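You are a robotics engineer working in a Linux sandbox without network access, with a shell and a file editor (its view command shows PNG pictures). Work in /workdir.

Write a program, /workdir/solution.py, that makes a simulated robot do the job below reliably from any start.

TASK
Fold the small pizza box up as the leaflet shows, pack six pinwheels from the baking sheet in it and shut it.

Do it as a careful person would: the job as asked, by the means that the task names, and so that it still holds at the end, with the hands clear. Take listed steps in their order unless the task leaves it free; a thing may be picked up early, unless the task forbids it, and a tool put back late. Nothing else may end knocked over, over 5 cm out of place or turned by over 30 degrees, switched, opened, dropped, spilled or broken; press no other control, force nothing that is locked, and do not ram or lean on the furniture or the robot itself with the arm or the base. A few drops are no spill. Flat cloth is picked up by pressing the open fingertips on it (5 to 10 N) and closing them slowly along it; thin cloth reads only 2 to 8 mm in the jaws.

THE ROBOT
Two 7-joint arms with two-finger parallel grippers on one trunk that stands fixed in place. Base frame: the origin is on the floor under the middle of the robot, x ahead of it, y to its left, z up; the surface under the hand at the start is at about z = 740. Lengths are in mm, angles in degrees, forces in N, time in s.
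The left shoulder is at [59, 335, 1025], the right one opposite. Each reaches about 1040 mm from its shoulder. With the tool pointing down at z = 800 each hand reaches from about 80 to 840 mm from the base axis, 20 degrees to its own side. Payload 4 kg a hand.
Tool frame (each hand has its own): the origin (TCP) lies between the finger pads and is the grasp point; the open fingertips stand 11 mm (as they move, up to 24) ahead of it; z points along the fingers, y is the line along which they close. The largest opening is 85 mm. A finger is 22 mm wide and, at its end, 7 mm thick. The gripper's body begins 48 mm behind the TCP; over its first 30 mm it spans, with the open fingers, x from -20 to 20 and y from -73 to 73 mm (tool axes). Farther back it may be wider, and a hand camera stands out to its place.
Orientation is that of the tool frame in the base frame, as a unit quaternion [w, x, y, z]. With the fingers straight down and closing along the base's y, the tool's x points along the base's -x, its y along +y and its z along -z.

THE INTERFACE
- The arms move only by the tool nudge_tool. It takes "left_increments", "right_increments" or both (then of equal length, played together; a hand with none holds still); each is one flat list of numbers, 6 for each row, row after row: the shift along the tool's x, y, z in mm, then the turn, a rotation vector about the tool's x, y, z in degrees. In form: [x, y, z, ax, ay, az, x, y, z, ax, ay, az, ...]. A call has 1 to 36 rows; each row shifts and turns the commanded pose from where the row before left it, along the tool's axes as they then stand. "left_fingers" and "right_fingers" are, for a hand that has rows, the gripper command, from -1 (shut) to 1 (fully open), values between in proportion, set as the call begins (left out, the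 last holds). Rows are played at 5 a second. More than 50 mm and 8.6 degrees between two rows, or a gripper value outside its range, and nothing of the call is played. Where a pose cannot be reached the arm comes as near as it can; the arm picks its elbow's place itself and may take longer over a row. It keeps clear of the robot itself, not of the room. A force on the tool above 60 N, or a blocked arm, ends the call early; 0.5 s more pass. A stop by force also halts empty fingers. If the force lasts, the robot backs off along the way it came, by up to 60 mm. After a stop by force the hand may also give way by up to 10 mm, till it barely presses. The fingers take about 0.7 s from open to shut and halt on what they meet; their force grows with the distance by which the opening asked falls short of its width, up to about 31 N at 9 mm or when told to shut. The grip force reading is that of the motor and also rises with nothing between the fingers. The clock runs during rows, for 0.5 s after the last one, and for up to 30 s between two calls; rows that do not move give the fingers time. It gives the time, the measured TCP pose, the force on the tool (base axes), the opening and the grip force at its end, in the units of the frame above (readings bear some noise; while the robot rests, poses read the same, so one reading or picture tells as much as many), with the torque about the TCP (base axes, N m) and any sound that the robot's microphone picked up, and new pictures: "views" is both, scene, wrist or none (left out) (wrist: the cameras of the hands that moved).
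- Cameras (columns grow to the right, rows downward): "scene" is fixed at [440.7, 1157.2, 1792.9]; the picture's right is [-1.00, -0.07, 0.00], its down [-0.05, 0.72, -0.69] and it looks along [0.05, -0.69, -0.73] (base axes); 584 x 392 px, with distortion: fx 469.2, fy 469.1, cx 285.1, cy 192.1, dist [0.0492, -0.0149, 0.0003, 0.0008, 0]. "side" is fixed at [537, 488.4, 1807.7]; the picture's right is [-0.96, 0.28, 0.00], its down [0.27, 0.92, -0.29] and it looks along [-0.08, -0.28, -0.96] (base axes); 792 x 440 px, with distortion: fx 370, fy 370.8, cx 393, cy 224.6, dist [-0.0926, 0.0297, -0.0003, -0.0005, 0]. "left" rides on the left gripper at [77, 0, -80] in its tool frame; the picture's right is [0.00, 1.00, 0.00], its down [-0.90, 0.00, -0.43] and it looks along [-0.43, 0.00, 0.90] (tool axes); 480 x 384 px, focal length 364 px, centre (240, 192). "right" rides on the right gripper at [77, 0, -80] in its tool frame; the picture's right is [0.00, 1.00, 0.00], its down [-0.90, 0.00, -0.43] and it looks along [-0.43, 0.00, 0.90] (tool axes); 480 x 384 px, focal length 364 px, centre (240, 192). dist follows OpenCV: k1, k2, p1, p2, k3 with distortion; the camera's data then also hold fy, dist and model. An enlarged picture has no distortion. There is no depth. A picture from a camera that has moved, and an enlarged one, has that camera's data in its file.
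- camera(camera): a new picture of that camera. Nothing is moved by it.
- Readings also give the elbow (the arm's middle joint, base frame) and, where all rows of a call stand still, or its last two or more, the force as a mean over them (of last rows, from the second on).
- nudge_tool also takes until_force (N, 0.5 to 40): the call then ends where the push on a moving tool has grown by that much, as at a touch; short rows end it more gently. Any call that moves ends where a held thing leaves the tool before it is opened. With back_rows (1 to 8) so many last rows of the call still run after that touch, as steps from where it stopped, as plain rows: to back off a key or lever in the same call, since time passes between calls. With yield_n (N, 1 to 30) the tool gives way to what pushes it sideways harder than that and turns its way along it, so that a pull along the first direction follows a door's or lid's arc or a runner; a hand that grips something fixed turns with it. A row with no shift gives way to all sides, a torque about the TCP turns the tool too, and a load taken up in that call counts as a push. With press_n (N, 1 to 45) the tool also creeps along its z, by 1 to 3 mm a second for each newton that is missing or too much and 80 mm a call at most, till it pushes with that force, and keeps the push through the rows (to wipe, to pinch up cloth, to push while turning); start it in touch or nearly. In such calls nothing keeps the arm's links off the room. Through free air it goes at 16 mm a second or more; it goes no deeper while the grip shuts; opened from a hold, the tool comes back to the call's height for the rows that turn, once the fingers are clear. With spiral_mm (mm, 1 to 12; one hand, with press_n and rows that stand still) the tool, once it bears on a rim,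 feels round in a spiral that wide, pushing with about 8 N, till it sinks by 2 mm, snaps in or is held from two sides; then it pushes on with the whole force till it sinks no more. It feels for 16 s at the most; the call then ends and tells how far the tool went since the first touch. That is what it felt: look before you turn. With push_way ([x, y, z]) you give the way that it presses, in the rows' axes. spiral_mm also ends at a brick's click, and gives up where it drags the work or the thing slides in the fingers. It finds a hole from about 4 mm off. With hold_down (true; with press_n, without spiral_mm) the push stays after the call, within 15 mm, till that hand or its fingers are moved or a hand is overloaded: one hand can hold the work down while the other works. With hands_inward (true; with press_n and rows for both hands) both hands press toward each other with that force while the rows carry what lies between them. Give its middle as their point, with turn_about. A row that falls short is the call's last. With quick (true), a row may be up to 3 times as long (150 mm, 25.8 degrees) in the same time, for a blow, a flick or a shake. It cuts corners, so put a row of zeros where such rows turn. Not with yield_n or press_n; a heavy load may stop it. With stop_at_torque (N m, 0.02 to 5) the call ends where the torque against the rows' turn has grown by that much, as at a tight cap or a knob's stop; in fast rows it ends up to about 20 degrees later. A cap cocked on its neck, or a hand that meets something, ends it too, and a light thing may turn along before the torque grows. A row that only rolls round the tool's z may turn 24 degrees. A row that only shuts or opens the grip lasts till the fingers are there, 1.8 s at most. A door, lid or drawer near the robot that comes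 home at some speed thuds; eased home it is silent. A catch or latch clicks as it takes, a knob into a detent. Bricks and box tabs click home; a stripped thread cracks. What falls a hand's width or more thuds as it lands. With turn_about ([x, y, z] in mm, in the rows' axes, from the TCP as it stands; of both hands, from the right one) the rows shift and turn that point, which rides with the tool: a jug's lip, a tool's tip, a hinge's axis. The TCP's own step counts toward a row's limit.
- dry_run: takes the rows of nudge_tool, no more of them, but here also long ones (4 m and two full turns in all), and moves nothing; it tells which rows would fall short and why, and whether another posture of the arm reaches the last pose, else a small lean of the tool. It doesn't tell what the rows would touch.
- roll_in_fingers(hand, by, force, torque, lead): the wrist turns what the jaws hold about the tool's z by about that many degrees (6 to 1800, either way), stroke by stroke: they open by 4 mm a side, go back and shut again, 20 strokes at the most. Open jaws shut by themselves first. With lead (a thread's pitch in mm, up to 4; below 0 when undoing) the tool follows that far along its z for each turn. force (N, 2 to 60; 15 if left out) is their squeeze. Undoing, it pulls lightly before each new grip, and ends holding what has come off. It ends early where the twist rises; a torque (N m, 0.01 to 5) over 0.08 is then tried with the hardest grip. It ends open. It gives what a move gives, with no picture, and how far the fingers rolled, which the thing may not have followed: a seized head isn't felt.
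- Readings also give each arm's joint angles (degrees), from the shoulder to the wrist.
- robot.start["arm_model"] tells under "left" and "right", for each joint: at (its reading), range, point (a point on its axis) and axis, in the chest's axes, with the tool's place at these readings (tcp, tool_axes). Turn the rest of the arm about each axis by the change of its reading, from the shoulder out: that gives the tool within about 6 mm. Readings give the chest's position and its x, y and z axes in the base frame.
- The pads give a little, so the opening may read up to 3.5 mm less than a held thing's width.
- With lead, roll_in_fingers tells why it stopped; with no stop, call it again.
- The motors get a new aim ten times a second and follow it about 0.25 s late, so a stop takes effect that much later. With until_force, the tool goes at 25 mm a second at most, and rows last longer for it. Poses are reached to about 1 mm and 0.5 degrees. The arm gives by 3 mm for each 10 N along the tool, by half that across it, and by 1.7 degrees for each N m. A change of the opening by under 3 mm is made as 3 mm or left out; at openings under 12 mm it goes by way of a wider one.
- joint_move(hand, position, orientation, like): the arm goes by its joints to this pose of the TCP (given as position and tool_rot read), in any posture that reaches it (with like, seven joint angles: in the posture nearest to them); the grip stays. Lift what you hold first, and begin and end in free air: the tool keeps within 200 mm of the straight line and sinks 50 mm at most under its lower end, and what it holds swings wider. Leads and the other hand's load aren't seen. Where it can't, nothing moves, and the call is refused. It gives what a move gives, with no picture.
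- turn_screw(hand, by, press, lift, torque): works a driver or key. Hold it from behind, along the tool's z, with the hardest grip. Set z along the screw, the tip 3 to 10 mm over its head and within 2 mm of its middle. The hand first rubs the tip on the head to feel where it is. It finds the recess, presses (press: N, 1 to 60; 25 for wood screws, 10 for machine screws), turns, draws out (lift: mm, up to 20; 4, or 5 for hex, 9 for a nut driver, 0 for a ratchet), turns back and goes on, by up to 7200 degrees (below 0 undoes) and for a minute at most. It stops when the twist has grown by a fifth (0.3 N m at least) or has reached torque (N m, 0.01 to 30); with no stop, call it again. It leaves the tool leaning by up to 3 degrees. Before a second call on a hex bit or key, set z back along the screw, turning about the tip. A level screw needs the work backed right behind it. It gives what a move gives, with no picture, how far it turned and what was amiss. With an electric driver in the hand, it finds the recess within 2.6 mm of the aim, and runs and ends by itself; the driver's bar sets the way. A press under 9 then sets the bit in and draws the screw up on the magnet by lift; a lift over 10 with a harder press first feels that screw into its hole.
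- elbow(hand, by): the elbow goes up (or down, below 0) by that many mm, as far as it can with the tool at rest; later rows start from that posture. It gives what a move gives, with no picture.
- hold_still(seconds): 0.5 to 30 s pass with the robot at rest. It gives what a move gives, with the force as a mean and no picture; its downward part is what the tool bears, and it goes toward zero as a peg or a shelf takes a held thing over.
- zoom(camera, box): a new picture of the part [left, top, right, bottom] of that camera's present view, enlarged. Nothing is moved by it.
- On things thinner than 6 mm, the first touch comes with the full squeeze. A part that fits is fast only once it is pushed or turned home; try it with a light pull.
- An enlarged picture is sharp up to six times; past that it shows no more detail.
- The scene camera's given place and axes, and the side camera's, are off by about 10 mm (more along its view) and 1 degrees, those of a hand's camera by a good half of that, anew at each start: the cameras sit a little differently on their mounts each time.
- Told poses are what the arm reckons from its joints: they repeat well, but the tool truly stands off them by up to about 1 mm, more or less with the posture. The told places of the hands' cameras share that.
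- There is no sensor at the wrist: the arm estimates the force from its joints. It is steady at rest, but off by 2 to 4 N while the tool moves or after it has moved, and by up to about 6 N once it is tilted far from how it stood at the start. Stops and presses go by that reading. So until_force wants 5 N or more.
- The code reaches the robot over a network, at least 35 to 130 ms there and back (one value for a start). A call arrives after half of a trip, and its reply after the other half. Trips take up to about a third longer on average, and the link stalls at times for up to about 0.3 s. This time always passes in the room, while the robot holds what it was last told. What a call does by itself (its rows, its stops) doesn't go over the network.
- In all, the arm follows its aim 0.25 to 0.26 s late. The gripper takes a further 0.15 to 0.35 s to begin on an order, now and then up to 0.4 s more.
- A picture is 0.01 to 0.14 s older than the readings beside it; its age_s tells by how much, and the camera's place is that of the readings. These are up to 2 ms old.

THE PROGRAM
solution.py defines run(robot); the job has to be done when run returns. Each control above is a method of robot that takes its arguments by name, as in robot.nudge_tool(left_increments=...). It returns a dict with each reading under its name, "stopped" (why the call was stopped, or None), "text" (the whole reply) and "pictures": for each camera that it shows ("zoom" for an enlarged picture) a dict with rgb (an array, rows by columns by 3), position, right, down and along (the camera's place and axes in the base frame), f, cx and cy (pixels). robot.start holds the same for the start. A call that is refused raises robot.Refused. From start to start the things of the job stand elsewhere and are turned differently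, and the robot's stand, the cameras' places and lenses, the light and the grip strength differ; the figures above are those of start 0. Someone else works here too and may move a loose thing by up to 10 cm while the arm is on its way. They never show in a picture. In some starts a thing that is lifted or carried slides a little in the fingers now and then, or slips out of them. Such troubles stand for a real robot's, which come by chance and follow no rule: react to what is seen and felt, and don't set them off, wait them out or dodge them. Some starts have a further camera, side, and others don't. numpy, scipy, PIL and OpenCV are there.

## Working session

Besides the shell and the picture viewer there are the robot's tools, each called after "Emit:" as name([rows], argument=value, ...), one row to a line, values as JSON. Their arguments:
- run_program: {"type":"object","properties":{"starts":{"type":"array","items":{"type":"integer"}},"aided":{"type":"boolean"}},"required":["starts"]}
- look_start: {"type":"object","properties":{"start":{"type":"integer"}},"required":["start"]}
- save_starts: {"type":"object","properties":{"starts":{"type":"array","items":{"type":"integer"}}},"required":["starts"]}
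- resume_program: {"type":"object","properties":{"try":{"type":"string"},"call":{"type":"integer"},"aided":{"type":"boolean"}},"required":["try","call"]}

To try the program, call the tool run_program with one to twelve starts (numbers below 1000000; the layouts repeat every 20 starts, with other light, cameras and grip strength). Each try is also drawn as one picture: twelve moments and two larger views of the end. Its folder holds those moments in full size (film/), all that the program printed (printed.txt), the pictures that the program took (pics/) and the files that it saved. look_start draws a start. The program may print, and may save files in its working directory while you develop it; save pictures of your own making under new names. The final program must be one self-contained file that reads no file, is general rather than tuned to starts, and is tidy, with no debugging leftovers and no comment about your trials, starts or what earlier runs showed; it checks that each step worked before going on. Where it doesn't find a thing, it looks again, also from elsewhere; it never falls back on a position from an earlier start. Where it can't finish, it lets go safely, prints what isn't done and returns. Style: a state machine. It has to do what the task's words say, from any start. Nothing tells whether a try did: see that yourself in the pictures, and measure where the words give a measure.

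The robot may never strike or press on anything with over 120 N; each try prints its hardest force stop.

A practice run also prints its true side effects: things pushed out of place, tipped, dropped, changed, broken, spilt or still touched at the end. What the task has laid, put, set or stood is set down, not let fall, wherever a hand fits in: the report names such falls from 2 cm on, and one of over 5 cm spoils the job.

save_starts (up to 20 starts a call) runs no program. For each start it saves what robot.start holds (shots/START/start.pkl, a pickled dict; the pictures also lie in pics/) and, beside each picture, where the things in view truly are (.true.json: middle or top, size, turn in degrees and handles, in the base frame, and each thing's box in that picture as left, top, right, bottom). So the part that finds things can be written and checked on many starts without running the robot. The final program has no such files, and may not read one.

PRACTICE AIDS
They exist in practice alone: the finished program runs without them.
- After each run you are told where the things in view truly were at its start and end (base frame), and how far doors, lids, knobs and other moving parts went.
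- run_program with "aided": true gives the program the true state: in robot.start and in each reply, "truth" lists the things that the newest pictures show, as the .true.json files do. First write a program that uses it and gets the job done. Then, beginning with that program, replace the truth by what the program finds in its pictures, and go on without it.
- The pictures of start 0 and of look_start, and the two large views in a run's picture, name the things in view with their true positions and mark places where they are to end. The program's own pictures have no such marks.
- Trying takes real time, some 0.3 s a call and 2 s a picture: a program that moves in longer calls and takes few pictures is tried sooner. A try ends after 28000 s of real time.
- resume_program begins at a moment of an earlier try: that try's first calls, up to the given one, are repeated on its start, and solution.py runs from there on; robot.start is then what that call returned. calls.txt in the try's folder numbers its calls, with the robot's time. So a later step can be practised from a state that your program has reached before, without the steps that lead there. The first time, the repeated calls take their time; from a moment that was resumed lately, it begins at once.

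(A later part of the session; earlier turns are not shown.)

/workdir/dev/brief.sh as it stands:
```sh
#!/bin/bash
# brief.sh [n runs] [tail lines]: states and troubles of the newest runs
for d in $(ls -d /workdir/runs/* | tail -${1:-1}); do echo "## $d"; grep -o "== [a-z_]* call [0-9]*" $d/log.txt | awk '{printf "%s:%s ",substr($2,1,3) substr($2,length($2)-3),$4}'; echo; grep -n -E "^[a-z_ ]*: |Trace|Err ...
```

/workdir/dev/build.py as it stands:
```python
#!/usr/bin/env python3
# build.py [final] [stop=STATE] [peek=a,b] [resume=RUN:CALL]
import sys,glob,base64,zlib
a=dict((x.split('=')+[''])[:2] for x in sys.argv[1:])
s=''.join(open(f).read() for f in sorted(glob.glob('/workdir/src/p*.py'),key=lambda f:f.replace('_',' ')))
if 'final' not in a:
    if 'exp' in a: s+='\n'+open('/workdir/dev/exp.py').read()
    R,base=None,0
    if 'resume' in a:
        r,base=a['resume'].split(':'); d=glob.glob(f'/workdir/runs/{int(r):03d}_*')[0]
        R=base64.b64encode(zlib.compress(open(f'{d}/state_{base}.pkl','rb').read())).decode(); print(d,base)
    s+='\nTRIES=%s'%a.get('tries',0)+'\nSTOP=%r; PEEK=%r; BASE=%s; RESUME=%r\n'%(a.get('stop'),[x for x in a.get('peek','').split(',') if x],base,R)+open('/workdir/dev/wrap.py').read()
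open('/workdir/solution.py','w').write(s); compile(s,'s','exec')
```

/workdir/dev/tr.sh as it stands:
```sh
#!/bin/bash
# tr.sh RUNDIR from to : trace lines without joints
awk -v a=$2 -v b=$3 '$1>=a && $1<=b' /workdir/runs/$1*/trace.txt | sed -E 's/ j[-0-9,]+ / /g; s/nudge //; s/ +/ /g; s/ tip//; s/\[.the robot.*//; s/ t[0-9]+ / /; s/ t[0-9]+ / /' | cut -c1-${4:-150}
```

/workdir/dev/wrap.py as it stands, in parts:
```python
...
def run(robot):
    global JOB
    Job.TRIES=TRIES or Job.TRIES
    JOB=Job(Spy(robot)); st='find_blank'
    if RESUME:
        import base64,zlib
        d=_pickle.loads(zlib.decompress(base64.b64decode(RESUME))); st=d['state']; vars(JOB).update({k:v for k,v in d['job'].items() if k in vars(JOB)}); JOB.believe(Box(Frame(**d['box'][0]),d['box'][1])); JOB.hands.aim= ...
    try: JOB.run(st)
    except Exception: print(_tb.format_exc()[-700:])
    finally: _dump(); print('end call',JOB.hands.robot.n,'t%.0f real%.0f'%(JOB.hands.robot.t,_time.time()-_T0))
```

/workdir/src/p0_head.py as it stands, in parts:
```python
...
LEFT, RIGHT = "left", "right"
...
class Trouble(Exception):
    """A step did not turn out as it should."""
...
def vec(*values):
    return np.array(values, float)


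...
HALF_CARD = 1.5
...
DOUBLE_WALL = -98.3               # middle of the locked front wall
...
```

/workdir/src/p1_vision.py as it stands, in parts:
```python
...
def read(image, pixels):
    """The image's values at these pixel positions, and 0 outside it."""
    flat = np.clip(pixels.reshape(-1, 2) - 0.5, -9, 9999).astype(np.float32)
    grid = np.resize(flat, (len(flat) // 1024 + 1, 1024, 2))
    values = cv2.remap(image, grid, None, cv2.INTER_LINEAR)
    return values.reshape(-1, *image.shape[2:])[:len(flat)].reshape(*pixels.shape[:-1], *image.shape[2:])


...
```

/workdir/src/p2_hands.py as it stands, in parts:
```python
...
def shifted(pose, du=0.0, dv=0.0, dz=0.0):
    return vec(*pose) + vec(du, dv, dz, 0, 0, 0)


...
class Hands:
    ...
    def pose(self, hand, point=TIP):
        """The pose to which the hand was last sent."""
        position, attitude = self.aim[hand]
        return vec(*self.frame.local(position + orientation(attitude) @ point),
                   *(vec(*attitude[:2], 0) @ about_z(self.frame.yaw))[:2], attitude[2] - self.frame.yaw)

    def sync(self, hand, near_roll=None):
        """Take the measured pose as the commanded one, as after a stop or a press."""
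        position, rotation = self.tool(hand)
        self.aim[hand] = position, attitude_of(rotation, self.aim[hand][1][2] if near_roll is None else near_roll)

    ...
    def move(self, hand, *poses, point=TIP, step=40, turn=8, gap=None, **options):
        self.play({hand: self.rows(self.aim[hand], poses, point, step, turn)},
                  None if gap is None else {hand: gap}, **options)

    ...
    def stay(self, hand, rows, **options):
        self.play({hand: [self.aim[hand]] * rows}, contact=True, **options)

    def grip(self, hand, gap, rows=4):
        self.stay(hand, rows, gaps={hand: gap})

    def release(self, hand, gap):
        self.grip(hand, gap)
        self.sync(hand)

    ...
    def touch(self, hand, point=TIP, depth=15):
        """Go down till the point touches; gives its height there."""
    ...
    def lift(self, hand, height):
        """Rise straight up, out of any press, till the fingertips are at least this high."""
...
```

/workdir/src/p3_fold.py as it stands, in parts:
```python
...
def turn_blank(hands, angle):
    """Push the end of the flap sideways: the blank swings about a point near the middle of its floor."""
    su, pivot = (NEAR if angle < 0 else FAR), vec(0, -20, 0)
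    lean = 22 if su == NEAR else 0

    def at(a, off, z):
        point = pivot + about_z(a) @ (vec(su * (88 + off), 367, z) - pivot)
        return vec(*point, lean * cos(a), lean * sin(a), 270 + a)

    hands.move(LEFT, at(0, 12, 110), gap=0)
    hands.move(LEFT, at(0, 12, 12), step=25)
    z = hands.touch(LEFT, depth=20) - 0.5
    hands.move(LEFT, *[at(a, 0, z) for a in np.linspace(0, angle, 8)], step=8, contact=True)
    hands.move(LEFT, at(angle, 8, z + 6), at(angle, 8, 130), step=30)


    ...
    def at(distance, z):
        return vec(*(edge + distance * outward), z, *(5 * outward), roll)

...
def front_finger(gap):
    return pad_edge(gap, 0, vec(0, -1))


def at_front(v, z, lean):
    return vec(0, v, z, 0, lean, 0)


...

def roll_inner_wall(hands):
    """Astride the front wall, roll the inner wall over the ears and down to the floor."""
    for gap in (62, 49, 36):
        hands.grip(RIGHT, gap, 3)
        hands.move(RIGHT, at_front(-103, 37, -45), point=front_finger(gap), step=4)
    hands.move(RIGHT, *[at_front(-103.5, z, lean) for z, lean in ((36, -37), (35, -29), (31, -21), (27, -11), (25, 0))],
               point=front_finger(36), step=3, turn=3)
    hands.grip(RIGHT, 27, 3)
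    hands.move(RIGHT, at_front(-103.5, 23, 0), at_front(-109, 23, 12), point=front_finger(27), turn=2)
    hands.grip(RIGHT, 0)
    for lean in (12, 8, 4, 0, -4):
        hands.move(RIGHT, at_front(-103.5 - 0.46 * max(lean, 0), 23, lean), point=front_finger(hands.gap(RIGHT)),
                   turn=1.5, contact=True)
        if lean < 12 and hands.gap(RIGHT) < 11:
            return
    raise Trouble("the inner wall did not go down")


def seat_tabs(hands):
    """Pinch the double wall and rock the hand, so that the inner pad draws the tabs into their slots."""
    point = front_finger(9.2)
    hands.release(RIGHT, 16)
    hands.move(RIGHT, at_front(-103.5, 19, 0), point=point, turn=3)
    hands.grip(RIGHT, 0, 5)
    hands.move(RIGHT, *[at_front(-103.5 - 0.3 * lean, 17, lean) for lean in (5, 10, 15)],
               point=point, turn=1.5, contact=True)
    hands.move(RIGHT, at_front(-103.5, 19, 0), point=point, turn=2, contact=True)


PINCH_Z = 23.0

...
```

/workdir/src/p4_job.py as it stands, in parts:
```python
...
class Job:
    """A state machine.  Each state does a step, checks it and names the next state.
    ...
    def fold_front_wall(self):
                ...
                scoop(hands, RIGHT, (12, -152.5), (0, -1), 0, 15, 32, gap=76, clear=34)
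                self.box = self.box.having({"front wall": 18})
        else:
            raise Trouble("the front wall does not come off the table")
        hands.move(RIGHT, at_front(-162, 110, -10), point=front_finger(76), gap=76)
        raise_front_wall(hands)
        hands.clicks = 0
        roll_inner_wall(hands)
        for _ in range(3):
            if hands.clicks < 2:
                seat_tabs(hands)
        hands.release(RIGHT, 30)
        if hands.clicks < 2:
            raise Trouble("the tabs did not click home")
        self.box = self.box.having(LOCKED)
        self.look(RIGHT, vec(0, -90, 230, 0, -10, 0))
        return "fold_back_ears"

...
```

```bash
cd /workdir && dev/tr.sh 063_start12 170 188 110; echo; dev/tr.sh 063_start15 196 214 110; sed -n '24,33p' runs/063_start15/log.txt | cut -c1-120
```

```text
170 r -0.9 -122.6 16.9 F 1 0 0 g76.4 f0 e1 box 418,183,741 y5 IW=4 WT=56 FW=20 FS=82 NFE=81 FFE=79 
171 r 0.2 -70.7 59.1 F 2 -3 5 g76.9 f2 e2 box 418,183,741 y5 WT=45 FW=85 FS=80 NFE=89 FFE=89 
172 r 0.2 -73.0 56.5 F -0 -6 2 g63.2 f5 e4 box 418,183,741 y5 WT=45 FW=93 FS=80 NFE=108 FFE=104 
173 r -0.1 -76.0 56.4 F 2 -2 3 g62.8 f2 e2 box 418,183,741 y5 WT=47 FW=90 FS=80 NFE=95 FFE=96 
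174 r 0.0 -80.8 55.1 F 1 -7 4 g61.5 f36 e3 box 418,183,741 y5 IW=5 WT=53 FW=83 FS=80 NFE=88 FFE=88 
175 r 0.1 -87.5 53.4 F -2 -6 5 g60.1 f33 e4 box 418,184,741 y5 IW=5 WT=64 FW=73 FS=80 NFE=86 FFE=86 
176 r 0.1 -87.5 53.5 F -1 -7 6 g60.1 f33 e4 box 418,184,741 y5 IW=5 WT=64 FW=73 FS=80 NFE=86 FFE=86 
177 r -0.1 -92.4 51.7 F -0 -7 8 g58.8 f28 e4 box 418,184,741 y5 IW=6 WT=70 FW=66 FS=80 NFE=84 FFE=84 
178 r -0.3 -81.5 33.2 F -1 -2 17 g54.0 f33 e10 box 418,184,741 y5 IW=25 WT=84 FW=82 FS=92 NFE=102 FFE=108 
179 r -0.3 -81.6 33.0 F -1 -1 17 g54.0 f33 e10 box 418,184,741 y5 IW=28 WT=81 FW=83 FS=92 NFE=90 FFE=108 
180 r -0.5 -87.1 29.5 F 1 8 14 g47.2 f34 e13 box 418,184,741 y5 IW=99 WT=26 FW=85 FS=92 FFE=100 NFE=89 
181 r -0.6 -87.3 29.3 F 1 8 14 g46.8 f32 e13 box 418,184,741 y5 IW=101 WT=24 FW=85 FS=92 FFE=99 NFE=89 
182 r -0.4 -96.1 19.3 F -6 -23 14 g23.1 f24 e10 box 418,184,741 y5 WT=56 IW=110 FW=91 NFE=91 FFE=91 FS=87 
183 r -0.1 -98.6 21.0 F -2 -7 2 g12.0 f36 e3 box 419,185,741 y5 WT=64 IW=116 FW=90 NFE=90 FFE=90 FS=88 
184 r -0.3 -97.4 21.2 F 2 4 -3 g10.1 f28 e2 box 418,185,741 y5 WT=63 IW=117 FW=90 NFE=90 FS=88 FFE=90 
185 r -0.4 -96.6 21.9 F 0 3 3 g16.8 f1 e2 box 418,184,741 y5 WT=69 IW=102 FW=89 NFE=90 FS=88 FFE=90 
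186 r -0.3 -98.7 21.0 F -1 7 -0 g17.2 f3 e2 box 418,184,741 y5 WT=70 IW=104 FW=90 NFE=90 FS=88 FFE=90 
187 r -0.4 -98.3 21.5 F 2 8 1 g9.2 f36 e2 box 418,183,741 y5 WT=70 IW=110 FW=90 NFE=90 FS=88 FFE=90 
188 r -0.5 -101.6 22.2 F 0 4 7 g15.5 f36 e6 box 418,183,741 y5 WT=76 IW=104 FW=90 NFE=90 FS=89 FFE=90 

196 r -0.3 -123.2 16.9 F -0 1 -0 g76.3 f0 e0 box 463,205,741 y-3 WT=57 FW=17 FS=84 NFE=79 FFE=80 
197 r -0.2 -71.3 57.0 F -0 -5 -0 g76.7 f2 e2 box 463,205,741 y-3 WT=52 FW=84 FS=80 NFE=89 FFE=88 
198 r -0.1 -73.7 54.6 F 1 -6 -2 g64.1 f6 e5 box 463,205,741 y-3 WT=50 FW=92 FS=81 NFE=100 FFE=100 
199 r 0.1 -77.8 54.7 F 1 -2 1 g63.4 f2 e1 box 463,205,741 y-3 WT=54 FW=86 FS=81 NFE=93 FFE=93 
200 r 0.1 -83.9 52.6 F -0 -12 3 g60.8 f34 e7 box 463,205,741 y-3 IW=3 WT=65 FW=77 FS=81 NFE=87 FFE=87 
201 r 0.1 -91.1 50.3 F -0 -11 3 g58.7 f34 e7 box 463,205,741 y-3 IW=4 WT=76 FW=67 FS=81 NFE=85 FFE=85 
202 r 0.1 -91.2 50.2 F -1 -12 4 g58.7 f34 e7 box 463,205,741 y-3 IW=4 WT=76 FW=67 FS=81 NFE=84 FFE=84 
203 r -0.1 -97.1 46.6 F -1 -12 1 g56.9 f34 e7 box 463,205,741 y-3 IW=6 WT=85 FW=58 FS=81 NFE=82 FFE=82 
204 r -0.3 -84.4 31.9 F -1 -5 13 g54.0 f31 e8 box 463,205,741 y-3 IW=28 WT=81 FW=79 FS=92 NFE=111 FFE=111 
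205 r -0.4 -84.3 31.9 F -1 -5 13 g54.0 f30 e8 box 463,205,741 y-3 IW=30 WT=80 FW=79 FS=92 NFE=111 FFE=111 
206 r -0.3 -88.7 28.5 F 2 8 9 g49.3 f30 e11 box 463,205,741 y-3 IW=86 WT=33 FW=82 FS=92 FFE=106 NFE=88 
207 r -0.2 -89.2 28.6 F 2 8 9 g48.2 f34 e11 box 463,205,741 y-3 IW=93 WT=26 FW=82 FS=92 FFE=105 NFE=88 
208 r -0.3 -86.3 27.6 F -2 -4 18 g47.9 f34 e12 box 463,205,741 y-3 IW=95 WT=22 FW=86 FS=85 NFE=89 FFE=89 
209 r -0.2 -84.1 25.2 F -2 -5 12 g47.5 f32 e8 box 463,205,741 y-3 IW=96 WT=20 FW=88 FS=85 NFE=89 FFE=89 
210 r -0.1 -82.0 25.7 F -2 -4 12 g47.5 f31 e7 box 463,205,741 y-3 IW=97 WT=17 FW=88 FS=85 NFE=89 FFE=89 
211 r -0.2 -81.2 23.3 F -0 -5 6 g45.7 f32 e3 box 463,205,741 y-3 IW=108 WT=6 FW=89 FS=84 NFE=89 FFE=89 
212 r -0.3 -82.9 24.7 F -2 -5 5 g45.4 f31 e3 box 463,205,741 y-3 IW=109 WT=6 FW=85 FS=84 NFE=89 FFE=89 
213 l 25.2 18.6 48.8 F -1 -0 -1 g0.0 f30 e20 box 463,208,742 y-3 IW=110 WT=6 FW=84 NFE=89 FFE=89 FS=84 
214 l 25.9 18.7 279.7 F -1 -0 -1 g0.0 f29 e1 box 463,208,742 y-3 IW=110 WT=5 FW=84 NFE=89 FFE=89 NS=85 FS=84 
 v23 c160 r 0.90 0.56 461.8 203.7 -3.0 d(-1 -0 -0) FW=1/0 WT=0/?
 v24 c172 r 0.90 0.57 461.5 204.3 -3.0 d(-1 0 0) FW=2/-0 WT=4/?
 v25 c182 r 0.90 0.66 461.9 204.5 -3.0 d(-1 0 0) FW=3/1 WT=55/?
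 v26 c194 r 0.97 0.65 461.7 205.2 -3.0 d(-1 0 0) FW=18/18 WT=55/?
fold_front_wall: the inner wall did not go down
== fold_front_wall call 216 t428 real587
 v27 c224 r 0.71 1.68 462.6 236.4 -3.2 d(-1 11 -0) FW=31/49 WT=49/23 IW=1/64 FFE=86/81
 v28 c227 r 0.62 0.81 472.0 235.4 -3.1 d(8 10 -0) FW=32/49 WT=48/23 IW=1/64 FS=93/83 FFE=90/81
fold_front_wall: the inner wall did not go down
Not done: fold front wall and the steps after it.
```

View /workdir/runs/063_start2/film.png

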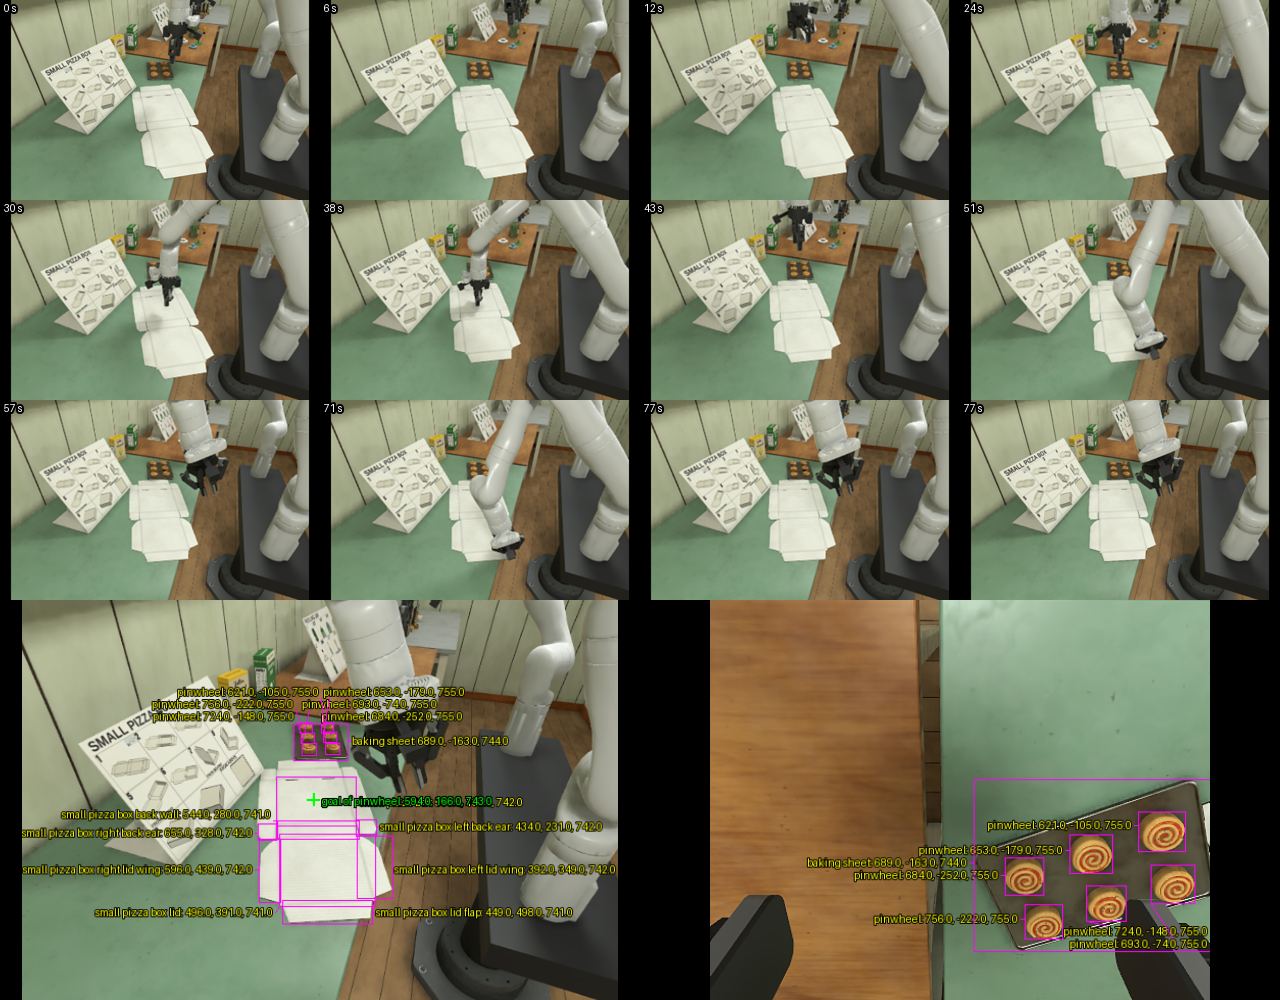

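```bash
cd /workdir && cat > dev/sub.py <<'E'
def sub(p,a,b):
    p='/workdir/'+p; s=open(p).read(); assert s.count(a)==1,(p,a,s.count(a)); open(p,'w').write(s.replace(a,b))
def between(p,a,b,new):
    p='/workdir/'+p; s=open(p).read(); i=s.index(a); j=s.index(b,i); open(p,'w').write(s[:i]+new+s[j:])
E
python3 - <<'E'
exec(open('/workdir/dev/sub.py').read())
between('src/p3_fold.py','def roll_inner_wall','PINCH_Z =','''def roll_inner_wall(hands):
    """With one finger before the front wall, lay the other's tip on the inner wall and roll it in over the ears."""
    hands.move(RIGHT, at_front(-104, 39, -66), point=front_finger(76), turn=4)
    for gap in (66, 56, 46, 36):
        hands.move(RIGHT, *[at_front(-104.5, 39, -66)] * 3, point=front_finger(gap), gap=gap)
    hands.move(RIGHT, *[at_front(-104, z, lean) for z, lean in ((37, -45), (35, -29), (31, -21), (27, -11), (25, 0))],
               point=front_finger(36), step=3, turn=3)
    hands.grip(RIGHT, 27, 3)
    hands.move(RIGHT, at_front(-103.5, 23, 0), at_front(-109, 23, 12), point=front_finger(27), turn=2)
    hands.grip(RIGHT, 0)
    for lean in (12, 8, 4, 0, -4):
        hands.move(RIGHT, at_front(-103.5 - 0.46 * max(lean, 0), 23, lean), point=front_finger(hands.gap(RIGHT)),
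                   turn=1.5, contact=True)
        if lean < 12 and hands.gap(RIGHT) < 11:
            return
    raise Trouble("the inner wall did not go down")


def press_tabs(hands, force):
    """Press on the top of the double wall, so that the inner wall's tabs go into their slots."""
    hands.move(RIGHT, vec(0, DOUBLE_WALL + 1, 75, 0, 0, 0), gap=0)
    hands.move(RIGHT, vec(0, DOUBLE_WALL + 1, 59, 0, 0, 0), step=8)
    hands.holding.add(RIGHT)
    hands.stay(RIGHT, 12, press_n=force)
    hands.lift(RIGHT, 75)


''')
sub('src/p4_job.py','''        for _ in range(3):
            if hands.clicks < 2:
                seat_tabs(hands)
        hands.release(RIGHT, 30)
''','''        hands.release(RIGHT, 30)
        hands.lift(RIGHT, 75)
        for force in (18, 28, 38):
            if hands.clicks < 2:
                press_tabs(hands, force)
''')
sub('src/p3_fold.py','''    hands.move(LEFT, at(0, 12, 110), gap=0)
    hands.move(LEFT, at(0, 12, 12), step=25)
    z = hands.touch(LEFT, depth=20) - 0.5
''','''    on_card = su * min(abs(angle), 20) + 2 * su
    hands.move(LEFT, at(on_card, 0, 110), gap=0)
    hands.move(LEFT, at(on_card, 0, 14), step=25)
    z = hands.touch(LEFT, depth=20) - 2 * HALF_CARD
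    hands.move(LEFT, at(on_card, 0, 20), at(0, 12, 20), at(0, 12, z), step=20)
''')
E
python3 dev/build.py tries=1 stop=fold_back_ears resume=63:131; ls runs/063_start12/state_131.pkl
```

```text
runs/063_start12/state_131.pklTraceback (most recent call last):
  File "/workdir/dev/build.py", line 11, in <module>
    R=base64.b64encode(zlib.compress(open(f'{d}/state_{base}.pkl','rb').read())).decode(); print(d,base)
                                     ~~~~^^^^^^^^^^^^^^^^^^^^^^^^^^^^^^
FileNotFoundError: [Errno 2] No such file or directory: '/workdir/runs/063_start15/state_131.pkl'
```

```bash
cd /workdir && python3 - <<'E'
exec(open('/workdir/dev/sub.py').read())
between('dev/build.py',"        r,base=a['resume']","    s+='\\nTRIES","""        R=[]
        for x in a['resume'].split(','):
            r,st,b=x.split(':'); R.append((int(b),base64.b64encode(zlib.compress(open(f'/workdir/runs/{int(r):03d}_start{st}/state_{b}.pkl','rb').read())).decode()))
""")
sub('dev/wrap.py',"d=_pickle.loads(zlib.decompress(base64.b64decode(RESUME))); st=d['state'];",
"JOB.hands.robot.n,d=min(((b,_pickle.loads(zlib.decompress(base64.b64decode(x)))) for b,x in RESUME),key=lambda e:sum(np.linalg.norm(e[1]['aim'][h][0]-robot.start[h+'_position']) for h in(LEFT,RIGHT))); st=d['state'];")
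E
python3 dev/build.py tries=1 stop=fold_back_ears resume=63:12:131,63:15:157,63:0:169
```

```text
(no output)
```

Emit:
resume_program(try="runs/063_start12", call=131, aided=true)

```text
start 12: the program ran to its end; ended at 411 s after 71 calls; force stops 0; side effects: none; picture: runs/064_start12/film.png
truly, at the start (base frame, mm): small pizza box middle [331.0, 171.0, 741.0], turned 4.0 degrees; pinwheel middle [397.0, -261.0, 755.0], turned 149.0 degrees; small pizza box inside top [331.0, 173.0, 743.0], turned 4.0 degrees; pinwheel middle [499.0, -215.0, 755.0], turned -157.0 degrees; pinwheel middle [426.0, -186.0, 755.0], turned -101.0 degrees; pinwheel middle [440.0, -364.0, 755.0], turned 138.0 degrees; pinwheel middle [469.0, -289.0, 755.0], turned -18.0 degrees; pinwheel middle [367.0, -335.0, 755.0], turned -104.0 degrees; small pizza box right front ear middle [460.0, 52.0, 741.0], turned to -0.0 degrees (shut 90.0, open 0.0); small pizza box right side middle [452.0, 179.0, 741.0], turned to 0.0 degrees (shut 90.0, open 0.0); small pizza box front wall middle [339.0, 45.0, 741.0], turned to -0.0 degrees (shut 90.0, open 0.0); small pizza box wall top middle [341.0, 17.0, 741.0], turned to -0.0 degrees (shut 90.0, open 0.0); small pizza box inner wall middle [343.0, -10.0, 741.0], turned to 0.0 degrees (shut 90.0, open 0.0); baking sheet middle [433.0, -275.0, 744.0], turned 158.0 degrees; pizza box leaflet middle [745.0, 107.0, 873.0], turned -78.0 degrees; box of yellow cornmeal middle [835.0, -380.0, 825.0], turned -100.0 degrees
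truly, at the end (base frame, mm): small pizza box middle [416.0, 183.0, 741.0], turned 5.0 degrees; pinwheel middle [397.0, -261.0, 755.0], turned 149.0 degrees; small pizza box inside top [416.0, 184.0, 743.0], turned 5.0 degrees; pinwheel middle [499.0, -215.0, 755.0], turned -157.0 degrees; pinwheel middle [426.0, -186.0, 755.0], turned -101.0 degrees; pinwheel middle [440.0, -364.0, 755.0], turned 138.0 degrees; pinwheel middle [469.0, -289.0, 755.0], turned -18.0 degrees; pinwheel middle [367.0, -335.0, 755.0], turned -104.0 degrees; small pizza box wall top middle [425.0, 85.0, 792.0], turned to 69.8 degrees (shut 90.0, open 0.0); small pizza box inner wall middle [425.0, 89.0, 769.0], turned to 108.0 degrees (shut 90.0, open 0.0); small pizza box front wall middle [425.0, 81.0, 766.0], turned to 89.7 degrees (shut 90.0, open 0.0); small pizza box right side middle [513.0, 191.0, 766.0], turned to 88.3 degrees (shut 90.0, open 0.0); small pizza box right front ear middle [493.0, 91.0, 767.0], turned to 89.6 degrees (shut 90.0, open 0.0); small pizza box left front ear middle [357.0, 79.0, 767.0], turned to 89.6 degrees (shut 90.0, open 0.0); small pizza box right back ear middle [502.0, 317.0, 766.0], turned to -0.7 degrees (shut 90.0, open 0.0); small pizza box left side middle [319.0, 174.0, 766.0], turned to 88.3 degrees (shut 90.0, open 0.0)
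truly, parts that move: small pizza box right front ear turns from 90 (shut) to 0 (open) degrees: -0 at the start, -12.5 to 135.6 on the way, 89.6 at the end; small pizza box right side turns from 90 (shut) to 0 (open) degrees: 0 at the start, 0 to 140.5 on the way, 88.3 at the end; small pizza box front wall turns from 90 (shut) to 0 (open) degrees: -0 at the start, -0.1 to 90.6 on the way, 89.7 at the end; small pizza box wall top turns from 90 (shut) to 0 (open) degrees: -0 at the start, -0 to 99 on the way, 69.8 at the end; small pizza box inner wall turns from 90 (shut) to 0 (open) degrees: 0 at the start, 0 to 111 on the way, 108 at the end; small pizza box right back ear turns from 90 (shut) to 0 (open) degrees: 0 at the start, -12.4 to 0 on the way, -0.7 at the end; small pizza box back wall turns from 90 (shut) to 0 (open) degrees: -0 at the start, -0 to -0 on the way, 0 at the end; small pizza box left front ear turns from 90 (shut) to 0 (open) degrees: -0 at the start, -17.8 to 138.5 on the way, 89.6 at the end
```

```bash
cd /workdir && dev/tr.sh 064_start12 171 202 125; tail -3 runs/064*/log.txt
```

```text
171 r 0.7 -70.9 58.3 F 2 -4 6 g77.3 f3 e2 box 418,183,741 y5 IW=3 WT=54 FW=85 FS=80 NFE=90 FFE=92 
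172 r 0.7 -81.0 68.9 F 0 -0 2 g76.9 f2 e2 box 418,183,741 y5 IW=3 WT=54 FW=84 FS=80 NFE=89 FFE=91 
173 r 0.9 -85.7 65.8 F 2 0 1 g66.8 f2 e1 box 418,183,741 y5 WT=53 IW=3 FW=85 FS=80 NFE=89 FFE=92 
174 r 0.7 -89.8 62.3 F 2 -1 3 g57.1 f3 e1 box 418,183,741 y5 WT=53 IW=3 FW=84 FS=80 NFE=89 FFE=91 
175 r 0.5 -93.5 58.7 F 2 -1 2 g46.8 f2 e1 box 418,183,741 y5 WT=53 IW=3 FW=85 FS=80 NFE=90 FFE=92 
176 r 0.3 -97.3 53.9 F 1 -1 4 g36.3 f2 e1 box 418,183,741 y5 WT=53 IW=3 FW=84 FS=80 NFE=89 FFE=91 
177 r -0.1 -85.3 30.3 F -0 -3 10 g38.9 f6 e7 box 418,183,741 y5 WT=99 IW=28 FW=91 FS=92 NFE=94 FFE=94 
178 r 0.7 -88.6 28.7 F -2 -0 1 g28.3 f6 e5 box 418,183,741 y5 WT=98 IW=38 FW=91 FS=92 NFE=93 FFE=93 ['stopped in row 3 (right
179 r 0.7 -88.5 28.7 F -3 -5 10 g28.3 f6 e5 box 418,183,741 y5 WT=98 IW=38 FW=91 FS=92 FFE=92 NFE=92 
180 r 0.7 -93.3 24.8 F 0 -1 8 g27.5 f4 e6 box 418,183,741 y5 WT=99 IW=53 FW=90 FS=92 FFE=91 NFE=91 
181 r 0.7 -95.1 25.3 F -2 -4 11 g23.1 f30 e6 box 418,183,741 y5 WT=89 IW=71 FW=91 FS=91 FFE=93 NFE=93 
182 r 0.7 -96.1 25.6 F -1 -1 8 g21.2 f30 e5 box 418,183,741 y5 WT=81 IW=83 FW=91 FS=91 FFE=93 NFE=93 
183 r 0.8 -99.4 26.7 F -2 -9 11 g11.5 f35 e6 box 418,183,741 y5 WT=70 IW=110 FW=90 FS=91 FFE=90 NFE=90 
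184 r 1.1 -98.5 26.3 F -2 1 4 g10.1 f29 e4 box 418,183,741 y5 WT=69 IW=111 FW=90 FS=91 FFE=90 NFE=90 
185 r 1.1 -98.5 25.9 F 1 0 0 g30.4 f0 e3 box 418,183,741 y5 WT=70 IW=109 FW=90 FS=90 FFE=90 NFE=90 
186 r 0.4 -98.7 72.2 F 0 2 0 g30.4 f0 e3 box 418,183,741 y5 WT=70 IW=109 FW=90 FS=90 NFE=90 FFE=90 
187 r -1.0 -97.2 71.8 F 2 0 0 g0.0 f29 e3 box 418,183,741 y5 WT=70 IW=109 FW=90 FS=90 NFE=90 FFE=90 
188 r -1.9 -98.5 55.4 F -0 2 2 g0.0 f29 e4 box 418,183,741 y5 WT=70 IW=109 FW=90 FS=90 NFE=90 FFE=90 
189 r -0.9 -97.8 53.7 F -3 -2 18 g0.0 f29 e5 box 418,183,741 y5 WT=70 IW=109 FW=90 FS=88 NFE=90 FFE=90 
190 r -1.4 -96.8 105.2 F 0 -0 -1 g0.0 f29 e14 box 418,183,741 y5 FS=88 WT=70 IW=109 FW=90 NFE=90 FFE=90 
191 r -0.2 -97.0 74.1 F -0 -0 1 g0.0 f29 e1 box 418,183,741 y5 WT=70 IW=109 FS=88 FW=90 NFE=90 FFE=90 
192 r 0.7 -97.6 58.2 F 3 1 1 g0.0 f29 e1 box 418,183,741 y5 WT=70 IW=108 FW=90 FS=88 NFE=90 FFE=90 
193 r 0.2 -96.9 53.6 F -6 -7 28 g0.0 f28 e5 box 418,183,741 y5 WT=69 IW=109 FW=90 FS=88 NFE=90 FFE=90 
194 r -0.2 -97.8 98.7 F 2 -0 -0 g0.0 f29 e20 box 418,183,741 y5 WT=70 FS=88 IW=108 FW=90 NFE=90 FFE=90 
195 r -0.1 -97.3 74.2 F 1 1 1 g0.0 f29 e1 box 418,183,741 y5 WT=70 IW=108 FS=88 FW=90 NFE=90 FFE=90 
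196 r -0.1 -97.4 58.4 F 1 0 1 g0.0 f28 e1 box 418,183,741 y5 WT=70 IW=108 FW=90 FS=88 NFE=90 FFE=90 
197 r 0.1 -95.1 53.4 F -8 -7 37 g0.0 f26 e6 box 418,183,741 y5 WT=69 IW=109 FW=90 FS=88 NFE=90 FFE=90 
198 r 0.7 -96.9 91.5 F -0 1 1 g0.0 f29 e28 box 418,183,741 y5 WT=70 FS=88 IW=108 FW=90 NFE=90 FFE=90 
199 l 25.9 21.1 51.4 F -0 0 0 g0.0 f29 e17 box 416,183,741 y5 WT=70 FS=88 IW=108 FW=90 FFE=90 NFE=90 
200 l 25.9 20.7 280.6 F -1 -0 0 g0.0 f29 e1 box 416,183,741 y5 WT=70 IW=108 FW=90 FFE=90 NFE=90 FS=88 NS=88 
201 r 0.8 -96.9 91.6 F 0 1 2 g19.9 f0 e0 box 416,183,741 y5 WT=70 IW=108 FW=90 FFE=90 NFE=90 FS=88 NS=88 
202 r -0.6 -95.8 279.6 F 2 2 1 g19.9 f0 e2 box 416,183,741 y5 WT=70 IW=108 FW=90 FS=88 FFE=90 NFE=90 NS=88 
fold_front_wall: the tabs did not click home
Not done: fold front wall and the steps after it.
end call 202 t411 real516
```

```bash
cd /workdir && cat > dev/exp.py <<'E'
def _fw(self):
    h=self.hands; h.sync(RIGHT,0.0); h.sync(LEFT,270.0); h.holding={LEFT}; h.robot.n=185
    at=lambda z: vec(0,DOUBLE_WALL,z,0,0,0)
    h.move(RIGHT,at(28),gap=20,step=3); h.grip(RIGHT,12.5)
    for z in (22,19,16,13,10,7):
        h.move(RIGHT,at(z),step=1.5,contact=True)
        if h.force(RIGHT)[2]>20: break
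    h.grip(RIGHT,0); h.grip(RIGHT,12.5); h.stay(RIGHT,3)
    h.move(RIGHT,at(30),step=3,contact=True)
    return 'done'
Job.fold_front_wall=_fw
E
python3 dev/build.py exp tries=1 resume=63:12:131
```

```text
(no output)
```

Emit:
resume_program(try="runs/064_start12", call=185, aided=true)

```text
start 12: the program ran to its end; ended at 401 s after 12 calls; force stops 0; side effects: pizzabox is still touched; pizzabox inner is still touched; picture: runs/065_start12/film.png
truly, at the start (base frame, mm): small pizza box middle [331.0, 171.0, 741.0], turned 4.0 degrees; pinwheel middle [397.0, -261.0, 755.0], turned 149.0 degrees; small pizza box inside top [331.0, 173.0, 743.0], turned 4.0 degrees; pinwheel middle [499.0, -215.0, 755.0], turned -157.0 degrees; pinwheel middle [426.0, -186.0, 755.0], turned -101.0 degrees; pinwheel middle [440.0, -364.0, 755.0], turned 138.0 degrees; pinwheel middle [469.0, -289.0, 755.0], turned -18.0 degrees; pinwheel middle [367.0, -335.0, 755.0], turned -104.0 degrees; small pizza box right front ear middle [460.0, 52.0, 741.0], turned to -0.0 degrees (shut 90.0, open 0.0); small pizza box right side middle [452.0, 179.0, 741.0], turned to 0.0 degrees (shut 90.0, open 0.0); small pizza box front wall middle [339.0, 45.0, 741.0], turned to -0.0 degrees (shut 90.0, open 0.0); small pizza box wall top middle [341.0, 17.0, 741.0], turned to -0.0 degrees (shut 90.0, open 0.0); small pizza box inner wall middle [343.0, -10.0, 741.0], turned to 0.0 degrees (shut 90.0, open 0.0); baking sheet middle [433.0, -275.0, 744.0], turned 158.0 degrees; pizza box leaflet middle [745.0, 107.0, 873.0], turned -78.0 degrees; box of yellow cornmeal middle [835.0, -380.0, 825.0], turned -100.0 degrees
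truly, at the end (base frame, mm): small pizza box middle [418.0, 183.0, 741.0], turned 5.0 degrees; pinwheel middle [397.0, -261.0, 755.0], turned 149.0 degrees; small pizza box inside top [418.0, 185.0, 743.0], turned 5.0 degrees; pinwheel middle [499.0, -215.0, 755.0], turned -157.0 degrees; pinwheel middle [426.0, -186.0, 755.0], turned -101.0 degrees; pinwheel middle [440.0, -364.0, 755.0], turned 138.0 degrees; pinwheel middle [469.0, -289.0, 755.0], turned -18.0 degrees; pinwheel middle [367.0, -335.0, 755.0], turned -104.0 degrees; small pizza box wall top middle [427.0, 85.0, 791.0], turned to 78.9 degrees (shut 90.0, open 0.0); small pizza box inner wall middle [427.0, 89.0, 768.0], turned to 100.1 degrees (shut 90.0, open 0.0); small pizza box front wall middle [428.0, 82.0, 766.0], turned to 89.5 degrees (shut 90.0, open 0.0); small pizza box left front ear middle [360.0, 79.0, 766.0], turned to 89.6 degrees (shut 90.0, open 0.0); small pizza box right side middle [515.0, 192.0, 766.0], turned to 88.9 degrees (shut 90.0, open 0.0); small pizza box right front ear middle [495.0, 91.0, 767.0], turned to 89.6 degrees (shut 90.0, open 0.0); small pizza box back wall middle [407.0, 309.0, 741.0], turned to 0.0 degrees (shut 90.0, open 0.0); small pizza box right back ear middle [503.0, 317.0, 766.0], turned to -0.7 degrees (shut 90.0, open 0.0)
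truly, parts that move: small pizza box right front ear turns from 90 (shut) to 0 (open) degrees: -0 at the start, -0 to 93.6 on the way, 89.6 at the end; small pizza box right side turns from 90 (shut) to 0 (open) degrees: 0 at the start, 0 to 91.6 on the way, 88.9 at the end; small pizza box front wall turns from 90 (shut) to 0 (open) degrees: -0 at the start, -0.1 to 90.6 on the way, 89.5 at the end; small pizza box wall top turns from 90 (shut) to 0 (open) degrees: -0 at the start, -0 to 99 on the way, 78.9 at the end; small pizza box inner wall turns from 90 (shut) to 0 (open) degrees: 0 at the start, 0 to 111 on the way, 100.1 at the end; small pizza box back wall turns from 90 (shut) to 0 (open) degrees: 0 at the start, 0 to 0 on the way, 0 at the end; small pizza box right back ear turns from 90 (shut) to 0 (open) degrees: -0.8 at the start, -0.8 to -0.7 on the way, -0.7 at the end; small pizza box left side turns from 90 (shut) to 0 (open) degrees: 84.6 at the start, 84.1 to 84.6 on the way, 84.1 at the end
```

```bash
cd /workdir && dev/tr.sh 065_start12 171 202 135; tail -3 runs/065*/log.txt
```

```text
186 r -0.9 -99.6 25.0 F 1 3 1 g20.4 f0 e3 box 418,183,741 y5 WT=70 IW=109 FW=90 NFE=90 FS=90 FFE=90 
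187 r -1.5 -98.7 25.1 F 0 4 1 g12.8 f2 e3 box 418,183,741 y5 WT=70 IW=109 FW=90 NFE=90 FS=90 FFE=90 
188 r -0.2 -98.4 20.1 F -1 3 1 g12.8 f2 e2 box 418,183,741 y5 WT=70 IW=109 FW=90 NFE=90 FFE=90 FS=90 
189 r 0.1 -98.2 17.2 F -0 4 2 g12.8 f2 e2 box 418,183,741 y5 WT=70 IW=109 FW=90 NFE=90 FFE=90 FS=90 
190 r -0.0 -98.4 14.1 F 1 3 4 g12.8 f2 e2 box 418,183,741 y5 IW=109 FW=90 WT=70 NFE=90 FFE=90 FS=90 
191 r -0.2 -98.6 11.7 F 2 4 3 g13.2 f2 e1 box 418,183,741 y5 IW=109 FW=90 WT=70 NFE=90 FFE=90 FS=90 
192 r -0.1 -98.3 8.7 F 1 5 4 g13.2 f2 e1 box 418,183,741 y5 IW=109 FW=90 WT=70 NFE=90 FFE=90 FS=90 
193 r 0.0 -98.5 5.9 F 2 5 3 g13.2 f2 e1 box 418,183,741 y5 IW=109 FW=90 WT=70 NFE=90 FFE=90 FS=90 
194 r -0.1 -97.7 5.5 F 0 5 4 g9.2 f36 e2 box 418,183,741 y5 IW=110 FW=90 WT=70 NFE=90 FFE=90 FS=89 
195 r 0.0 -97.8 5.6 F 1 1 1 g12.0 f0 e2 box 418,183,741 y5 IW=103 FW=90 WT=76 NFE=90 FFE=90 FS=89 
196 r 0.1 -97.8 5.7 F 1 0 0 g12.0 f0 e1 box 418,183,741 y5 IW=102 FW=90 WT=77 NFE=90 FFE=90 FS=89 
197 r -1.1 -98.8 26.7 F -0 3 0 g12.4 f1 e4 box 418,183,741 y5 WT=79 IW=100 FW=90 NFE=90 FS=89 FFE=90 
== fold_front_wall call 131 t0 real205
The box is folded, packed with six pinwheels and shut.
end call 197 t401 real237
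```

```bash
cd /workdir && grep -c heard runs/065*/trace.txt; python3 - <<'E'
exec(open('/workdir/dev/sub.py').read())
between('src/p3_fold.py','def press_tabs','PINCH_Z =','''def seat_tabs(hands, force):
    """Pinch the foot of the double wall, which brings the tabs over their slots, then press on its top."""
    def at(z):
        return vec(0, DOUBLE_WALL, z, 0, 0, 0)

    hands.move(RIGHT, at(hands.pose(RIGHT)[2]), at(8), step=8, gap=22)
    hands.grip(RIGHT, 0, 5)
    hands.release(RIGHT, 22)
    hands.move(RIGHT, at(75), step=15)
    hands.grip(RIGHT, 0)
    hands.move(RIGHT, shifted(at(59), dv=1), step=8)
    hands.holding.add(RIGHT)
    hands.stay(RIGHT, 12, press_n=force)
    hands.lift(RIGHT, 75)


''')
sub('src/p4_job.py','''        hands.release(RIGHT, 30)
        hands.lift(RIGHT, 75)
        for force in (18, 28, 38):
            if hands.clicks < 2:
                press_tabs(hands, force)
''','''        hands.release(RIGHT, 22)
        for force in (20, 28, 36):
            if hands.clicks < 2:
                seat_tabs(hands, force)
''')
E
python3 dev/build.py tries=1 stop=fold_back_ears resume=63:12:131,63:15:157,63:0:169
```

```text
0
```

Emit:
resume_program(try="runs/063_start15", call=157, aided=true)

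```text
start 15: the program ran to its end; ended at 437 s after 66 calls; force stops 0; side effects: pizzabox is still touched; picture: runs/066_start15/film.png
truly, at the start (base frame, mm): small pizza box middle [395.0, 308.0, 741.0], turned -28.0 degrees; pinwheel middle [453.0, -199.0, 755.0], turned 94.0 degrees; small pizza box inside top [396.0, 309.0, 743.0], turned -28.0 degrees; pinwheel middle [567.0, -62.0, 755.0], turned -145.0 degrees; pinwheel middle [526.0, -166.0, 755.0], turned -62.0 degrees; pinwheel middle [421.0, -128.0, 755.0], turned -148.0 degrees; pinwheel middle [599.0, -133.0, 755.0], turned 159.0 degrees; pinwheel middle [494.0, -95.0, 755.0], turned 105.0 degrees; baking sheet middle [510.0, -131.0, 744.0], turned 114.0 degrees; small pizza box right front ear middle [441.0, 138.0, 741.0], turned to -0.0 degrees (shut 90.0, open 0.0); small pizza box front wall middle [335.0, 196.0, 741.0], turned to -0.0 degrees (shut 90.0, open 0.0); small pizza box wall top middle [322.0, 172.0, 741.0], turned to -0.0 degrees (shut 90.0, open 0.0); small pizza box right side middle [502.0, 250.0, 741.0], turned to 0.0 degrees (shut 90.0, open 0.0); small pizza box inner wall middle [309.0, 148.0, 741.0], turned to 0.0 degrees (shut 90.0, open 0.0); small pizza box left front ear middle [228.0, 253.0, 741.0], turned to -0.0 degrees (shut 90.0, open 0.0); box of yellow cornmeal middle [885.0, -230.0, 825.0], turned -100.0 degrees
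truly, at the end (base frame, mm): small pizza box middle [462.0, 205.0, 741.0], turned -3.0 degrees; pinwheel middle [453.0, -199.0, 755.0], turned 94.0 degrees; small pizza box inside top [463.0, 206.0, 743.0], turned -3.0 degrees; pinwheel middle [567.0, -62.0, 755.0], turned -145.0 degrees; pinwheel middle [526.0, -166.0, 755.0], turned -62.0 degrees; pinwheel middle [421.0, -128.0, 755.0], turned -148.0 degrees; pinwheel middle [599.0, -133.0, 755.0], turned 159.0 degrees; pinwheel middle [494.0, -95.0, 755.0], turned 105.0 degrees; small pizza box right side middle [559.0, 199.0, 766.0], turned to 89.0 degrees (shut 90.0, open 0.0); small pizza box back wall middle [469.0, 331.0, 741.0], turned to 0.0 degrees (shut 90.0, open 0.0); small pizza box right back ear middle [566.0, 325.0, 766.0], turned to -0.8 degrees (shut 90.0, open 0.0); small pizza box inner wall middle [457.0, 110.0, 767.0], turned to 93.5 degrees (shut 90.0, open 0.0); small pizza box right front ear middle [525.0, 103.0, 767.0], turned to 89.6 degrees (shut 90.0, open 0.0); small pizza box left side middle [366.0, 210.0, 766.0], turned to 89.2 degrees (shut 90.0, open 0.0); small pizza box wall top middle [457.0, 106.0, 791.0], turned to 85.7 degrees (shut 90.0, open 0.0); small pizza box front wall middle [457.0, 103.0, 766.0], turned to 89.4 degrees (shut 90.0, open 0.0)
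truly, parts that move: small pizza box right front ear turns from 90 (shut) to 0 (open) degrees: -0 at the start, -12.5 to 136.1 on the way, 89.6 at the end; small pizza box front wall turns from 90 (shut) to 0 (open) degrees: -0 at the start, -0.1 to 90.6 on the way, 89.4 at the end; small pizza box wall top turns from 90 (shut) to 0 (open) degrees: -0 at the start, -0 to 98.9 on the way, 85.7 at the end; small pizza box right side turns from 90 (shut) to 0 (open) degrees: 0 at the start, 0 to 140.5 on the way, 89 at the end; small pizza box inner wall turns from 90 (shut) to 0 (open) degrees: 0 at the start, -0.2 to 118.4 on the way, 93.5 at the end; small pizza box left front ear turns from 90 (shut) to 0 (open) degrees: -0 at the start, -14.8 to 135.4 on the way, 89.6 at the end; small pizza box right back ear turns from 90 (shut) to 0 (open) degrees: 0 at the start, -12.5 to 0 on the way, -0.8 at the end; small pizza box left side turns from 90 (shut) to 0 (open) degrees: 0 at the start, 0 to 141.7 on the way, 89.2 at the end
```

```bash
cd /workdir && dev/tr.sh 066_start15 202 232 125; tail -3 runs/066*/log.txt
```

```text
202 r 0.6 -96.9 53.8 F 0 -5 1 g36.7 f2 e1 box 463,205,741 y-3 WT=53 IW=2 FW=84 FS=80 FFE=89 NFE=90 
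203 r 0.2 -85.2 29.6 F -0 -1 8 g38.9 f6 e6 box 463,205,741 y-3 WT=99 IW=30 FW=91 FS=91 NFE=93 FFE=93 
204 r 0.8 -88.3 27.8 F -0 -5 8 g28.4 f5 e5 box 463,205,741 y-3 WT=98 IW=39 FW=91 FS=91 FFE=92 NFE=92 
205 r 0.5 -90.9 25.1 F 2 1 -1 g28.1 f3 e6 box 463,205,741 y-3 WT=98 IW=48 FW=90 FS=91 FFE=91 NFE=91 ['stopped in row 5 (right
206 r -0.3 -94.1 22.6 F 2 4 4 g27.4 f1 e3 box 463,205,741 y-3 WT=99 IW=57 FW=90 FS=91 NFE=90 FFE=90 
207 r -0.3 -100.2 24.3 F -3 -10 7 g13.7 f37 e7 box 463,205,741 y-3 WT=70 IW=110 FW=90 FS=91 NFE=90 FFE=90 
208 r -0.2 -100.2 24.4 F 1 2 2 g13.3 f37 e3 box 463,205,741 y-3 WT=70 IW=111 FW=90 FS=91 NFE=90 FFE=90 
209 r -0.3 -99.5 24.6 F -0 -1 2 g11.5 f37 e2 box 463,205,741 y-3 WT=63 IW=117 FW=90 FS=91 NFE=90 FFE=90 
210 r -0.2 -98.5 24.2 F -0 0 1 g10.1 f37 e2 box 463,205,741 y-3 WT=61 IW=118 FW=90 FS=91 NFE=90 FFE=90 
211 r -0.2 -99.5 22.9 F 0 4 -1 g22.7 f1 e0 box 463,205,741 y-3 WT=71 IW=97 FW=89 FS=90 NFE=90 FFE=90 
212 r 0.5 -97.4 9.1 F -0 3 2 g22.7 f1 e1 box 463,205,741 y-3 IW=94 FW=89 WT=76 FFE=90 NFE=90 FS=90 
213 r 0.5 -98.4 9.4 F -0 1 2 g9.4 f37 e1 box 462,205,741 y-3 IW=110 FW=90 WT=70 NFE=90 FFE=90 FS=90 
214 r 0.4 -98.5 9.5 F 0 0 -1 g22.0 f0 e2 box 462,205,741 y-3 IW=104 FW=90 WT=75 NFE=90 FFE=90 FS=90 
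215 r 0.2 -98.5 73.8 F 1 0 -2 g22.0 f0 e1 box 462,205,741 y-3 WT=75 IW=104 FS=90 FW=90 FFE=90 NFE=90 
216 r 0.2 -98.2 73.7 F -1 1 -2 g0.0 f29 e1 box 462,205,741 y-3 WT=76 IW=103 FS=90 FW=90 FFE=90 NFE=90 
217 r -0.0 -97.1 57.2 F 1 -1 0 g0.0 f29 e2 box 462,205,741 y-3 WT=76 IW=103 FW=90 FS=90 NFE=90 FFE=90 
218 r 0.3 -95.8 52.0 F -2 -3 20 g0.0 f27 e7 box 462,205,741 y-3 WT=86 IW=94 FW=90 FS=89 FFE=91 NFE=90 ['heard: click, click']
219 r 0.3 -97.2 99.8 F 0 1 -2 g0.0 f29 e19 box 462,205,741 y-3 FS=89 WT=86 IW=94 FW=89 FFE=90 NFE=90 
220 r 0.0 -97.6 129.5 F 0 0 -2 g0.0 f29 e1 box 462,205,741 y-3 FS=89 WT=86 IW=94 FW=89 FFE=90 NS=89 
221 r 0.2 -89.6 230.4 F 2 -0 0 g85.0 f1 e1 box 462,205,741 y-3 FS=89 IW=94 FFE=90 NS=89 WT=86 FW=89 
222 r 0.4 -89.7 230.1 F 1 0 0 g85.3 f0 e1 box 462,205,741 y-3 FS=89 IW=94 FFE=90 NS=89 WT=86 FW=89 
223 camer box 462,205,741 y-3 FS=89 IW=94 FFE=90 NS=89 WT=86 FW=89 
== fold_back_ears call 223 t437 real680
The box is folded, packed with six pinwheels and shut.
end call 223 t437 real680
```

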